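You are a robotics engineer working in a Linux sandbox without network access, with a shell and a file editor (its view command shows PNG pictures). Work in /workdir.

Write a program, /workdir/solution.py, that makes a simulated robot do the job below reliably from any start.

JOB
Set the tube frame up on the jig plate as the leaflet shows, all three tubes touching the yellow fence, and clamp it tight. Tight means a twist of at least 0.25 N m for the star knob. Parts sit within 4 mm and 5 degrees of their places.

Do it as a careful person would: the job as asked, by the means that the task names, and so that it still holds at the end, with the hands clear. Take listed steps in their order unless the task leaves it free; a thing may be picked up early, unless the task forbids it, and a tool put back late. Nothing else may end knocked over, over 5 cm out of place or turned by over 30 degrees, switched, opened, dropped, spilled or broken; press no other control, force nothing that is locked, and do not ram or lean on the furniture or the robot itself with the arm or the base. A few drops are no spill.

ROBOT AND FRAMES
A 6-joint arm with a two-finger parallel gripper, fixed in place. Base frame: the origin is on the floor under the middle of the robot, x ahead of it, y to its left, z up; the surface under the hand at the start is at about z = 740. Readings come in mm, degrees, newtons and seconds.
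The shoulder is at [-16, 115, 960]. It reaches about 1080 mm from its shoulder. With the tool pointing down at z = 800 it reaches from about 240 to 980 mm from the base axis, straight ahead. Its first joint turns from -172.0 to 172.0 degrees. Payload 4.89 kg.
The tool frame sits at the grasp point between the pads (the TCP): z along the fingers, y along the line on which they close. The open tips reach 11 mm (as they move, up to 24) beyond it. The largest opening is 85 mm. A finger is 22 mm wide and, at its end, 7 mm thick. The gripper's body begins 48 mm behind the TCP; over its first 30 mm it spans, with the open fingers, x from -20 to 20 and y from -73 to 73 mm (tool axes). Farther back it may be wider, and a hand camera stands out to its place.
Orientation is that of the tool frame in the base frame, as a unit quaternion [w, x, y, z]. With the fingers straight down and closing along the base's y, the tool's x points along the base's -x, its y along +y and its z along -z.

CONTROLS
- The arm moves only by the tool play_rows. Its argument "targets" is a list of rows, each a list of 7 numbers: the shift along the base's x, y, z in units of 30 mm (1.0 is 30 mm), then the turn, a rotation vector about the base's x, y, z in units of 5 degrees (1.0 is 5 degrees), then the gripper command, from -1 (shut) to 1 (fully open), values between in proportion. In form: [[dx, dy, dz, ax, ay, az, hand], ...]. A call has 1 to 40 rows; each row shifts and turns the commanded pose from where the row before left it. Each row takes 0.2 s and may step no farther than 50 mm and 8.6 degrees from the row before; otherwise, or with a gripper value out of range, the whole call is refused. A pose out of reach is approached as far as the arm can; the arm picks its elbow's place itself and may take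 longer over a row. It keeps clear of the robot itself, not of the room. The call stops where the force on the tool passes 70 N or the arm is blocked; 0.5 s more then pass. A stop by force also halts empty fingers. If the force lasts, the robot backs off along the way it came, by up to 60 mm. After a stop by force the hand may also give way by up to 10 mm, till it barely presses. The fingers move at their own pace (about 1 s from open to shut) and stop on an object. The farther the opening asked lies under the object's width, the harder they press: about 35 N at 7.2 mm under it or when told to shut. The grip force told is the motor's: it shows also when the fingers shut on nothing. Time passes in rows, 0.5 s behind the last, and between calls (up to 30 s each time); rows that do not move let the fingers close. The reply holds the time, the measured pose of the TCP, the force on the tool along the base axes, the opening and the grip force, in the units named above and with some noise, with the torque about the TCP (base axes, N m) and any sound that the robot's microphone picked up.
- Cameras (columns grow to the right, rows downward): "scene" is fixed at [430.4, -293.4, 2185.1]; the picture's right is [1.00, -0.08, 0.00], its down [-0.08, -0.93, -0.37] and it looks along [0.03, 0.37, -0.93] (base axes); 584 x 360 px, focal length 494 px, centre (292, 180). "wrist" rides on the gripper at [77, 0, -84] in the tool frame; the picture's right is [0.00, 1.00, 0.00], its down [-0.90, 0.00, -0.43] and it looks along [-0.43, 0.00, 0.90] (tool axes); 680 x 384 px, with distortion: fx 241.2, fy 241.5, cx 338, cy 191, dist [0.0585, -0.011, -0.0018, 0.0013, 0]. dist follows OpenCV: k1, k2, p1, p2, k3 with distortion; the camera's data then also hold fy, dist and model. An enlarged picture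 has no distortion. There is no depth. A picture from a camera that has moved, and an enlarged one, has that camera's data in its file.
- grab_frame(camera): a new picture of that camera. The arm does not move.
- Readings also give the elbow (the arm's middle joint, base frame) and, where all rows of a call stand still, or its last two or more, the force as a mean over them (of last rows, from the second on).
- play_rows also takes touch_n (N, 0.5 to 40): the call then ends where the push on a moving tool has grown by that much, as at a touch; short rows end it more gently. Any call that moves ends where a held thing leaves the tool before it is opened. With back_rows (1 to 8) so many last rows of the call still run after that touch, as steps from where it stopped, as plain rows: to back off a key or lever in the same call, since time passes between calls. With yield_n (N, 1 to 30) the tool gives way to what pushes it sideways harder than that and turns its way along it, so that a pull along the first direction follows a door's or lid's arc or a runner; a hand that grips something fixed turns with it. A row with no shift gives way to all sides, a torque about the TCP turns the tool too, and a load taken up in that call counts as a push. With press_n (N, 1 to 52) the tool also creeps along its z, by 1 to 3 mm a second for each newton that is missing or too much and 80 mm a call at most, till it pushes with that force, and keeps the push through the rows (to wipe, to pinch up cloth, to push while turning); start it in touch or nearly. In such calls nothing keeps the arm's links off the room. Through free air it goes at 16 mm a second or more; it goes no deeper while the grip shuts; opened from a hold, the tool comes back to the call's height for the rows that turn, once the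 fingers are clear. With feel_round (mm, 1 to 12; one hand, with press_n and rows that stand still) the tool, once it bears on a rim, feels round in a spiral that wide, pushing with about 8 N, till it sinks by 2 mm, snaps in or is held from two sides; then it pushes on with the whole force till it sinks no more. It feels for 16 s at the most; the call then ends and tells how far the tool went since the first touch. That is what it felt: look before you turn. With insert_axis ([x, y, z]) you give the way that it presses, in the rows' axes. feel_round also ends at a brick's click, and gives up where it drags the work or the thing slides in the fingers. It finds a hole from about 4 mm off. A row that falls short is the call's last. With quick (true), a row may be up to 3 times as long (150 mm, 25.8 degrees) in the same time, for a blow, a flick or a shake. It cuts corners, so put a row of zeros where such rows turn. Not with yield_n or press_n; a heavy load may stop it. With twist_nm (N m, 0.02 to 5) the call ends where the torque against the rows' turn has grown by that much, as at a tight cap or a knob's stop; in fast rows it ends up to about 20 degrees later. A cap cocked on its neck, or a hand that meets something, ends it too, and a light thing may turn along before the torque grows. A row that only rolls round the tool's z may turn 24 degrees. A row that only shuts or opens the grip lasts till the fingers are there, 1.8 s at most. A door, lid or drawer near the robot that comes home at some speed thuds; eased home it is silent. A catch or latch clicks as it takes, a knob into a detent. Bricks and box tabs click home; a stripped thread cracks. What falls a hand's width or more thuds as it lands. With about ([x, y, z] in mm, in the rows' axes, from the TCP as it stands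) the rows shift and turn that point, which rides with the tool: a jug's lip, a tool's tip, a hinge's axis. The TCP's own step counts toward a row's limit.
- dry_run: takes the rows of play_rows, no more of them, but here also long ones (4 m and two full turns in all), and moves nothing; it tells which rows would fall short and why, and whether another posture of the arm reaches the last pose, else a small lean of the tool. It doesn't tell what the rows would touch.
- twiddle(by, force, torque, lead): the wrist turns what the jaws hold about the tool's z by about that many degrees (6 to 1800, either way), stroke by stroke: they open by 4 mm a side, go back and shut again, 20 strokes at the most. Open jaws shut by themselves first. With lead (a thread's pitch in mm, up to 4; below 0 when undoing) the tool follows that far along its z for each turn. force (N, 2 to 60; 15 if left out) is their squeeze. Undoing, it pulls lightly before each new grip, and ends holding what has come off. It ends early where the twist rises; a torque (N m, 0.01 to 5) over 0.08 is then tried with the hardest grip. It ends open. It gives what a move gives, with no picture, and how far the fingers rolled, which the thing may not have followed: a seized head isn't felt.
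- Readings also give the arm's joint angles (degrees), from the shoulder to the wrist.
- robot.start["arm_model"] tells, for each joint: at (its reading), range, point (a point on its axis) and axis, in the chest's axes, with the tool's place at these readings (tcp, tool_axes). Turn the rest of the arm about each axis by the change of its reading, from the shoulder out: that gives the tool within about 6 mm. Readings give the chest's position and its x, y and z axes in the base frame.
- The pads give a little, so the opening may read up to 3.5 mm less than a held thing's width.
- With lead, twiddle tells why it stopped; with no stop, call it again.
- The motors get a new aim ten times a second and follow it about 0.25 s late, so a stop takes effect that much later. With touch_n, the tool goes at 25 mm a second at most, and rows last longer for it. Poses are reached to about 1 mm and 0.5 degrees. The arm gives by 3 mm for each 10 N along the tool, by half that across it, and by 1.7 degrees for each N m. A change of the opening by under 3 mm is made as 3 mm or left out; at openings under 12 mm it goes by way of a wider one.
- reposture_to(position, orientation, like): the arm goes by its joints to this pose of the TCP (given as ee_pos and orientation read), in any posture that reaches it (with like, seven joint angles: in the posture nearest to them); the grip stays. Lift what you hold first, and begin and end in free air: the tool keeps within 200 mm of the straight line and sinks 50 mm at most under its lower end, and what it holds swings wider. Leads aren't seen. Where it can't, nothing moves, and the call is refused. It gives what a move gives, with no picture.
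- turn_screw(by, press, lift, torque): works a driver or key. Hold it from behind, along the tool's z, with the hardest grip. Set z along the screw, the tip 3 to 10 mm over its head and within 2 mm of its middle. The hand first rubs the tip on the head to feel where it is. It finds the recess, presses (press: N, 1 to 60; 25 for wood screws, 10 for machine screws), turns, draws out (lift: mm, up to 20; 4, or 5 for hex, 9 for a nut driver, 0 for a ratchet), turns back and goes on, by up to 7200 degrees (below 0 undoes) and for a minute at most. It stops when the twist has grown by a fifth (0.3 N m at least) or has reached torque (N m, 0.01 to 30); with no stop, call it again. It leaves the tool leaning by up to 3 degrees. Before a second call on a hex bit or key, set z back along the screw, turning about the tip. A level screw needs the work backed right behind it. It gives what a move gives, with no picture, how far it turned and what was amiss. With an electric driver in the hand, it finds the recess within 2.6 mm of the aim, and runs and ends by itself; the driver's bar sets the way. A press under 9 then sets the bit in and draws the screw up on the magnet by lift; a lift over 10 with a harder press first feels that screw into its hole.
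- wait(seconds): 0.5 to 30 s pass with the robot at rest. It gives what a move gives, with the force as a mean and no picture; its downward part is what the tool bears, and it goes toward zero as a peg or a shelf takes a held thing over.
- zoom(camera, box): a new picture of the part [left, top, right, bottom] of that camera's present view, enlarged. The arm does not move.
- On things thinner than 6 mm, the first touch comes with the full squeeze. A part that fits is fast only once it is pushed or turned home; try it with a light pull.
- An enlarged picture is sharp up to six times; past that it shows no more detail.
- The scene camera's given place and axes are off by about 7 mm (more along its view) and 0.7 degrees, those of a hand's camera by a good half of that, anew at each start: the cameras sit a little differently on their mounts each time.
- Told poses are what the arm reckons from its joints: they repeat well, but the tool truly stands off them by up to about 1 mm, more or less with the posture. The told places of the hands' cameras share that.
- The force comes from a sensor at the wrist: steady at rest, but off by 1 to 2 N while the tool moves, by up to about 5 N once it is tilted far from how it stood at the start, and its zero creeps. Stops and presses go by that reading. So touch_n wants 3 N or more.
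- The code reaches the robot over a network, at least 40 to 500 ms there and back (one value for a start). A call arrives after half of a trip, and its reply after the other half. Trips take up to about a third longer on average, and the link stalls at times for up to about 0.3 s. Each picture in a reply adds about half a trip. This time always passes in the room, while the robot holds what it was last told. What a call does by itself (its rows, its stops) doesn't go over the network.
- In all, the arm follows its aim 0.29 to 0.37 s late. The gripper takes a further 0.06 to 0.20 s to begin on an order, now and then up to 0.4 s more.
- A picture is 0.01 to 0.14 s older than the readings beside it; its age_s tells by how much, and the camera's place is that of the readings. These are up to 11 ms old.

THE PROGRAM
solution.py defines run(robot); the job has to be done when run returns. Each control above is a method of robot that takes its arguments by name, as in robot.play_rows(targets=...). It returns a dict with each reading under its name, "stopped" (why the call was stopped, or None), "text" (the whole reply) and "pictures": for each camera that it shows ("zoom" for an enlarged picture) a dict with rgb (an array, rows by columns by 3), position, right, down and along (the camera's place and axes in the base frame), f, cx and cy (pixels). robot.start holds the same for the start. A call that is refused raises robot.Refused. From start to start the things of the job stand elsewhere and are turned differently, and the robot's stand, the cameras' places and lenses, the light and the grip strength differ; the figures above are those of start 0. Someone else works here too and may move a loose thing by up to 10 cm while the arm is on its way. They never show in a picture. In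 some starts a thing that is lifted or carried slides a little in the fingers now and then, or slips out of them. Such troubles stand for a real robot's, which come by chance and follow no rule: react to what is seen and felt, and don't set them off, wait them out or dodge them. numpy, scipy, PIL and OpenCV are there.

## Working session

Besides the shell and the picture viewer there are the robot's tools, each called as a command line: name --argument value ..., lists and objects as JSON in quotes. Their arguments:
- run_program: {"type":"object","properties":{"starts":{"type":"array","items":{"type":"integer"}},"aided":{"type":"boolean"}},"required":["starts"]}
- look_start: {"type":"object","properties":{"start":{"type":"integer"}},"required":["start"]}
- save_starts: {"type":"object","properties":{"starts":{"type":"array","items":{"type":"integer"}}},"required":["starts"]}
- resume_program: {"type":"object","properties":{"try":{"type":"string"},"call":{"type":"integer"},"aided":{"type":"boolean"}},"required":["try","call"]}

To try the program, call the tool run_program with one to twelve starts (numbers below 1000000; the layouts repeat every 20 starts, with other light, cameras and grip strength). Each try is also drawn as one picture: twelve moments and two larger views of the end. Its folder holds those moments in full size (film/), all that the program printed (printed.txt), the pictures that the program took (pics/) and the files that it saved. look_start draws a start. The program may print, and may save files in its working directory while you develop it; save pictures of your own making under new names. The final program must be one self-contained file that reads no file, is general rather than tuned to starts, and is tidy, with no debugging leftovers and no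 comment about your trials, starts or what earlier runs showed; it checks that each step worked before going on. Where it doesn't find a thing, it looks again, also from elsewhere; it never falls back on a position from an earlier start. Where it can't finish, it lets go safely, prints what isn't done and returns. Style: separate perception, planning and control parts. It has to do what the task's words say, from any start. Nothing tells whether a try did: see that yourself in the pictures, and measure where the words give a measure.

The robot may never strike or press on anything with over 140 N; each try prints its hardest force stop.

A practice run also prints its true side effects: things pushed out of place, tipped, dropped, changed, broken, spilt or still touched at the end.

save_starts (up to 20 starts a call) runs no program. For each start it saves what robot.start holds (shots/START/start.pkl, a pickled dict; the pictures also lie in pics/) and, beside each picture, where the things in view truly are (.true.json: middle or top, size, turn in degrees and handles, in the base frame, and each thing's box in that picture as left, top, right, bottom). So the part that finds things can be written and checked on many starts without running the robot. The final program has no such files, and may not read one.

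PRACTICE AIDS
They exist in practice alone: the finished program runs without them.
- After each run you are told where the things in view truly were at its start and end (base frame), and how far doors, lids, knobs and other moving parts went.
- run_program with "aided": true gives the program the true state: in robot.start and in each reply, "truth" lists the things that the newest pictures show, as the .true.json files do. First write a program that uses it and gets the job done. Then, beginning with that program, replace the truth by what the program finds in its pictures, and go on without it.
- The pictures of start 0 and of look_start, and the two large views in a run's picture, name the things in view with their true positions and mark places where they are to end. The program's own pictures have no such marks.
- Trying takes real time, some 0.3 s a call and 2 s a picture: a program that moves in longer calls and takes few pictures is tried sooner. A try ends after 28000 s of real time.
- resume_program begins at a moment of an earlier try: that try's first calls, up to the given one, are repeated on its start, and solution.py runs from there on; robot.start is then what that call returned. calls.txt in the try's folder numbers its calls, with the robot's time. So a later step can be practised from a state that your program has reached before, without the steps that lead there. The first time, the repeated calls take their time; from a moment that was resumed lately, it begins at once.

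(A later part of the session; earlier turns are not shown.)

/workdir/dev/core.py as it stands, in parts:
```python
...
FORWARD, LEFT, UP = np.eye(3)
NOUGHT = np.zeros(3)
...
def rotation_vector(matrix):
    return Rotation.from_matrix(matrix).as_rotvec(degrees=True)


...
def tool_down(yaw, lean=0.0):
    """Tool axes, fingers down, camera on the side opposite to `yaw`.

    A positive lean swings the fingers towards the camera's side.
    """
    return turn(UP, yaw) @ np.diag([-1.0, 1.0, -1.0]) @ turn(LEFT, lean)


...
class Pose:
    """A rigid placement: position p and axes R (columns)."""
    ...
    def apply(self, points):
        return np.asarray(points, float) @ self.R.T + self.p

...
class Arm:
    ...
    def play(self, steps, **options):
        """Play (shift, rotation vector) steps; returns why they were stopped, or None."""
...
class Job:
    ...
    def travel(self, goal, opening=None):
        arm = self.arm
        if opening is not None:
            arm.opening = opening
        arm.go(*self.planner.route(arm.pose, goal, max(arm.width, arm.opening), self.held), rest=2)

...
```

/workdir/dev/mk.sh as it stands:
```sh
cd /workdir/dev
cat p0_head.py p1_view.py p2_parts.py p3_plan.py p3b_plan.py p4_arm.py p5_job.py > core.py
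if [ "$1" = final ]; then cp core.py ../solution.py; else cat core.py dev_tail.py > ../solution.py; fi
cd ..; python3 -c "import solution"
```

View /workdir/start0/pics/000_scene.png

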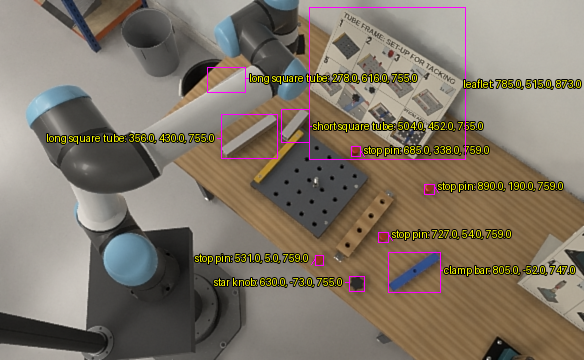

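View /workdir/runs/016_start3/film.png

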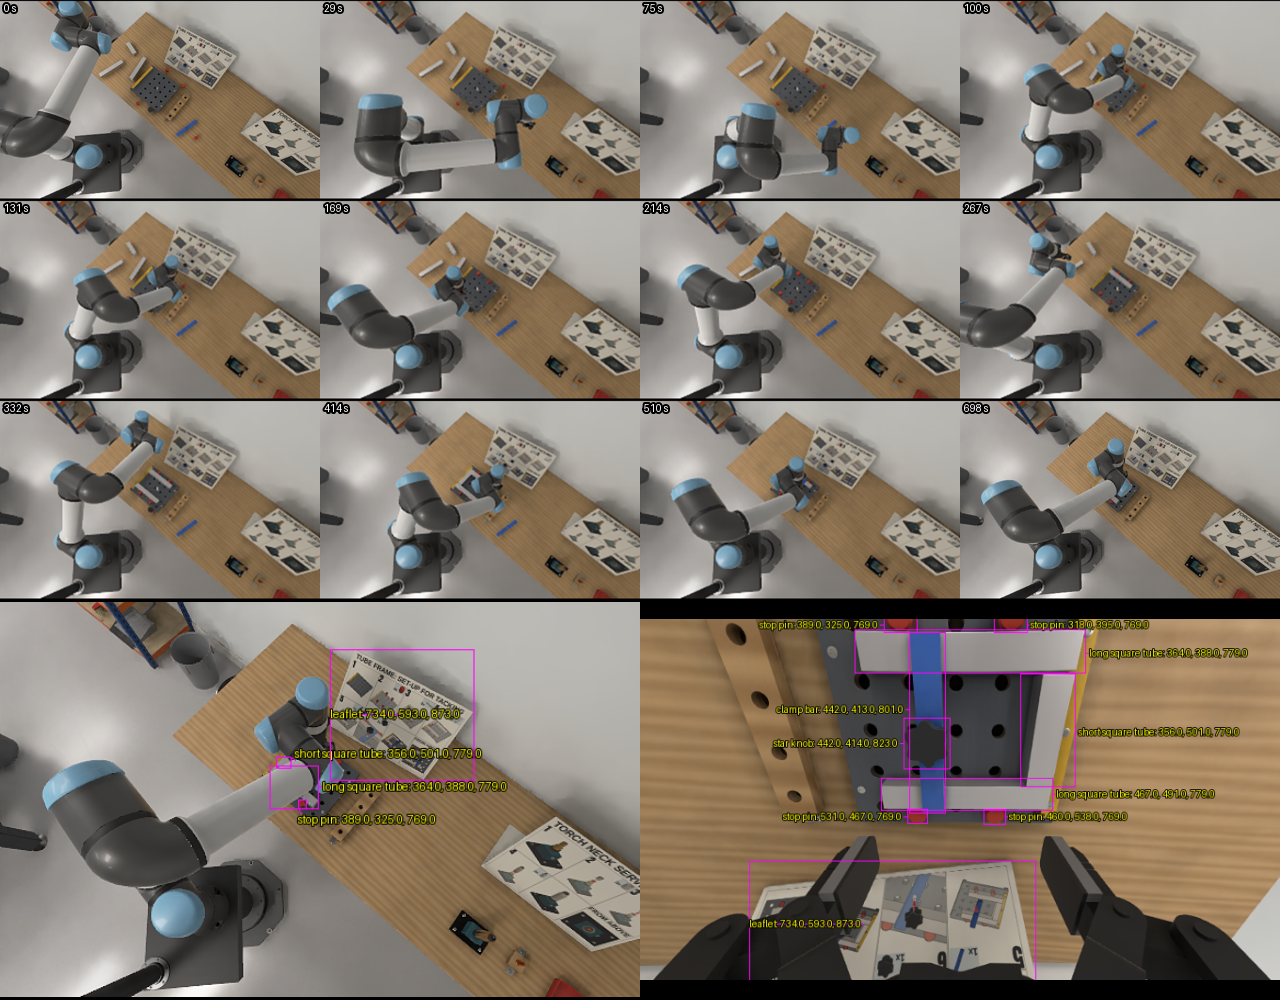

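```bash
cd /workdir && tail -32 runs/016_start3/printed.txt | cut -c1-700; echo; cat runs/018_start1/printed.txt | head -40; head -20 runs/016_start3/calls.txt | cut -c1-200
```

```text
[438] shut 24.8 34.1
[438] ref [-0.1 -0.3  0.9] [-0.  -0.3  0.1] 0.93
[440] held [-0.  -0.2  0.3] [-0.  -0.2 -0. ] 0.96 0.7 24.8
[445] held [-0.  -0.2 -0.2] [-0.   0.1 -0. ] 0.94 0.5 24.8
[447] settled [ 0.14 -0.04  0.1 ] [-0.18 -0.2  -0.21]
[450] lowered True 0.1 [ 0.  -0.3 -4.3]
[454] left [-0.3 -0.5 37.1] yaw 89.8 tilt 0.1
[456] == step 8 star knob call 265
[462] inspect star knob [  57.7 -144.5   -0.5] yaw 61.4 tilt 0.0 0.96 free [  57.7 -144.4   -0.9] yaw 61.5 tilt 2.0 0.91
[466] confirm [ 0.2  0.3 -0. ] -0.3 0.77
[470] confirm [-0.4 -0.4 -0. ] -2.0 0.84
[472] shut 37.2 33.6
[472] ref [-0.2 -0.2  0.9] [ 0.  -1.1 -0.2] 0.63
[474] held [-0.8 -0.2  0.2] [ 0.   1.2 -0.1] 0.54 1.2 37.2
[478] held [-0.6 -0.2  0.1] [ 0.   0.2 -0.1] 0.64 0.7 37.2
[480] settled [-0.04 -0.39  0.5 ] [-0.1   0.1  -0.23]
[482] lowered True 0.1 [-0.2  0.3  0.1]
[485] left [ 279.8 -100.9   -0.4] yaw 44.8 tilt 0.1
[488] == step 8 star knob call 288
[494] inspect star knob [ 281.  -100.8   -0.5] yaw 45.0 tilt 0.0 0.98 free [ 281.  -100.8   -1.2] yaw 45.0 tilt 0.1 0.98
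[498] confirm [-0.1  0.  -0. ] -0.2 0.94
[502] confirm [-0.1  0.2 -0. ] -0.0 0.91
[504] shut 37.2 34.0
[504] ref [-0.  -0.1  0.3] [ 0.  0. -0.] 0.49
[505] held [-0.  -0.1 -0.3] [ 0.   0.  -0.1] 0.47 0.3 37.2
[510] held [-0.  -0.1  0.4] [ 0.  0. -0.] 0.38 0.4 37.2
[513] settled [-0.19 -0.37 -0.1 ] [0.38 0.46 0.17]
[514] stud True 9.000203917507065 [-0.3  0.  -0.7]
[573] 6.6979406331690825 ['fingers rolled: 870.0', 'strokes: 6'] [-0.5  0.6 92.4] yaw 105.0 tilt 179.7
[643] 4.69830379483335 ['fingers rolled: 900.0', 'strokes: 6'] [-1.1  0.7 90.4] yaw 105.5 tilt 179.6
[693] 3.4937921232399276 ['fingers rolled: 405.0', 'strokes: 5', 'stopped: the twist at the wrist rose to the torque asked for'] [-0.5  0.5 89.2] yaw -84.8 tilt 179.3
[696] left [-0.4  0.3 71. ] yaw 95.4 tilt 0.8

arr [ 0.8  0.5 -0.2] [-0.02 -0.26 -0.45]
still [ 0.7  0.5 -0.3] [-0.02 -0.26 -0.45]
still [ 0.7  0.5 -0.3] [-0.02 -0.26 -0.45]
corr [ 0.2 -0.5 -0.1] [-0.06 -0.15  0.17]
corr [-0.3 -0.2  0.2] [0.12 0.3  0.02]
corr [-0.1  0.9 -0.1] [-0.02 -0.26  0.13]
corr [ 0.6 -0.3  0.1] [0.12 0.3  0.13]
x+.4 [ 0.1 -0.1  0. ] [0. 0. 0.]
x+.4 [0.  0.1 0. ] [0. 0. 0.]
x+.4 [ 1.1 -0.3  0. ] [0. 0. 0.]
x-.4 [-1.1  0.3  0. ] [0. 0. 0.]
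x-.4 [0. 0. 0.] [0. 0. 0.]
x-.4 [0. 0. 0.] [0. 0. 0.]
down [-0.7 -0.1 -0.2] [-0.02 -0.26  0.17]
down [ 0.6 -0.3  0.7] [-0.06 -0.15 -0.45]
down [-0.4 -0.  -0.6] [0.12 0.3  0.13]
down [-0.6 -0.1  0.4] [-0.06 -0.15  0.02]
down [ 0.2  0.7 -0.7] [-0.06 -0.15  0.02]
rel [ 0.2 -0.3 -2.9] [0. 0. 0.]
rel [-0.1  0.  -2.8] [0. 0. 0.]
rel [ 0.1  0.2 -2.9] [0. 0. 0.]
1 1.1 s play_rows
2 4.3 s play_rows
3 4.3 s zoom
4 5.8 s play_rows
5 5.9 s zoom
6 7.9 s play_rows
7 7.9 s zoom
8 10.6 s play_rows
9 10.6 s zoom
10 14.2 s play_rows
11 14.2 s zoom
12 17.3 s play_rows
13 17.4 s zoom
14 22.0 s play_rows
15 22.1 s zoom
16 24.9 s play_rows
17 24.9 s zoom
18 29.0 s play_rows
19 29.0 s zoom
20 31.2 s play_rows
```

```bash
cd /workdir/dev && cat > hook.py <<'EOF'
arm=job.arm; jig=job.bench.jig
L=open('log.txt','w')
def P(*a): print(*a,file=L); L.flush()
g=Pose(jig.apply([-40,0,140]),tool_down(jig.yaw+90))
job.travel(g); p0=arm.pose
arm.play([(NOUGHT,NOUGHT)]*4)
P({k:v for k,v in arm.reply.items() if k not in('pictures','text')}); P(arm.reply['text'])
for k in range(4):
    arm.play([(NOUGHT,NOUGHT)]*3); P(arm.force, arm.reply['torque'], [v for k,v in arm.reply.items() if 'mean' in k])
for name,ax in (('x',FORWARD),('y',LEFT),('z',-UP)):
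    out=[]; p=arm.pose
    for k in range(12):
        arm.play([(ax*.25,NOUGHT),(NOUGHT,NOUGHT),(NOUGHT,NOUGHT)]); out.append((arm.pose.p-p.p).round(1).tolist())
    P(name,out, arm.force, arm.reply['torque'])
out=[]; p=arm.pose
for k in range(10):
    arm.play([(NOUGHT,UP*.15),(NOUGHT,NOUGHT)]); out.append(rotation_vector(arm.pose.R@p.R.T).round(2).tolist())
P('rz',out)
EOF
sh mk.sh
```

```text
(no output)
```

resume_program --try "016_start1" --call 237

```text
start 1: the program ran to its end; ended at 488 s after 52 calls; force stops 0; side effects: none; picture: runs/019_start1/film.png
truly, at the start (base frame, mm): stop pin middle [669.0, 222.0, 765.0], turned -60.0 degrees; stop pin middle [854.0, 108.0, 759.0], turned -13.0 degrees; stop pin middle [837.0, 339.0, 759.0], turned -119.0 degrees; stop pin middle [787.0, 113.0, 759.0], turned 22.0 degrees; long square tube middle [452.0, 618.0, 755.0], turned -134.0 degrees; long square tube middle [421.0, 690.0, 755.0], turned 52.0 degrees; short square tube middle [256.0, 707.0, 755.0], turned -140.0 degrees; clamp bar middle [756.0, 400.0, 747.0], turned 137.0 degrees; star knob middle [719.0, 166.0, 755.0], turned -8.0 degrees
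truly, at the end (base frame, mm): stop pin middle [495.0, 431.0, 769.0], turned -34.0 degrees; stop pin middle [565.0, 360.0, 769.0], turned 106.0 degrees; stop pin middle [707.0, 502.0, 769.0], turned -42.0 degrees; stop pin middle [636.0, 573.0, 769.0], turned 53.0 degrees; long square tube middle [541.0, 423.0, 779.0], turned 135.0 degrees; long square tube middle [644.0, 527.0, 779.0], turned -45.0 degrees; short square tube middle [533.0, 535.0, 779.0], turned -135.0 degrees; clamp bar middle [790.0, 437.0, 747.0], turned 137.0 degrees; star knob middle [719.0, 166.0, 755.0], turned -8.0 degrees; leaflet middle [901.0, 658.0, 873.0], turned -49.0 degrees
```

```bash
cd /workdir && cat runs/019_start1/log.txt
```

```text
{'stopped': None, 'clock': 424.5, 'ee_pos': [591.6, 478.1, 903.5], 'orientation': [0.002, -0.379, 0.925, -0.001], 'ft_force': [-0.2, 0.4, 0.1], 'mean force': [-0.2, 0.37, 0.13], 'torque': [-0.05, -0.04, 0.02], 'width': 85.1, 'gripper_force': 0.1, 'joint angles': [31.2, 35.2, 0.0, 79.3, 114.6, 90.1, -13.4], 'elbow': [266.1, 132.9, 1307.1], "joints allow a turn about the tool's z of": [180.0, -160.0], 'chest position': [0.0, 0.0, 960.1], 'chest axes': [[1.0, 0.0, 0.0], [0.0, 1.0, 0.0], [0.0, 0.0, 1.0]]}
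clock: 424.5
ee_pos: [591.6, 478.1, 903.5]
orientation: [0.002, -0.379, 0.925, -0.001]
ft_force: [-0.2, 0.4, 0.1]
mean force: [-0.2, 0.37, 0.13]
torque: [-0.05, -0.04, 0.02]
width: 85.1
gripper_force: 0.1
joint angles: [31.2, 35.2, 0.0, 79.3, 114.6, 90.1, -13.4]
elbow: [266.1, 132.9, 1307.1]
joints allow a turn about the tool's z of: [180.0, -160.0]
chest position: [0.0, 0.0, 960.1]
chest axes: [[1.0, 0.0, 0.0], [0.0, 1.0, 0.0], [0.0, 0.0, 1.0]]
[-0.1  0.6  0. ] [-0.08, -0.02, 0.03] [[-0.22, 0.33, 0.14]]
[-0.2  0.4  0.3] [-0.04, -0.04, 0.03] [[-0.22, 0.35, 0.13]]
[-0.3  0.4  0.1] [-0.05, -0.05, 0.03] [[-0.21, 0.36, 0.12]]
[-0.4  0.3  0.1] [-0.04, -0.05, 0.02] [[-0.22, 0.39, 0.13]]
x [[0.0, 0.0, 0.0], [0.0, 0.0, 0.0], [0.0, 0.0, 0.0], [0.0, 0.0, 0.0], [0.8, -0.2, 0.1], [0.8, -0.2, 0.2], [0.8, -0.2, 0.2], [0.8, -0.2, 0.2], [0.8, -0.2, 0.2], [1.8, -0.6, 0.3], [1.8, -0.6, 0.3], [1.8, -0.6, 0.3]] [-0.6  0.1  0. ] [-0.01, -0.1, 0.03]
y [[0.0, 0.0, 0.0], [0.0, 0.0, 0.0], [0.0, 1.2, -0.2], [0.0, 1.2, -0.2], [0.0, 1.2, -0.2], [0.0, 1.2, -0.2], [0.0, 1.2, -0.2], [0.3, 1.9, 0.1], [0.3, 1.9, 0.1], [0.3, 1.9, 0.1], [0.3, 2.0, 0.1], [0.3, 1.9, 0.1]] [-0.2  0.2  0.4] [-0.02, -0.04, 0.04]
z [[0.0, 0.0, 0.0], [0.0, 0.0, 0.0], [0.0, 0.0, 0.0], [0.0, 0.1, -1.2], [0.0, 0.0, -1.2], [0.0, 0.0, -1.2], [0.0, 0.1, -1.2], [0.0, 0.0, -1.2], [0.1, 0.1, -2.4], [0.1, 0.1, -2.4], [0.1, 0.1, -2.4], [0.1, 0.0, -2.4]] [-0.1  0.1  0.5] [-0.01, -0.03, 0.04]
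rz [[-0.04, 0.11, 0.57], [-0.04, 0.11, 0.57], [-0.04, 0.11, 0.57], [-0.0, 0.0, 1.08], [-0.0, 0.0, 1.08], [-0.0, 0.0, 1.08], [-0.0, 0.0, 1.08], [-0.0, 0.0, 1.6], [-0.05, 0.11, 1.6], [-0.05, 0.11, 1.6]]
```

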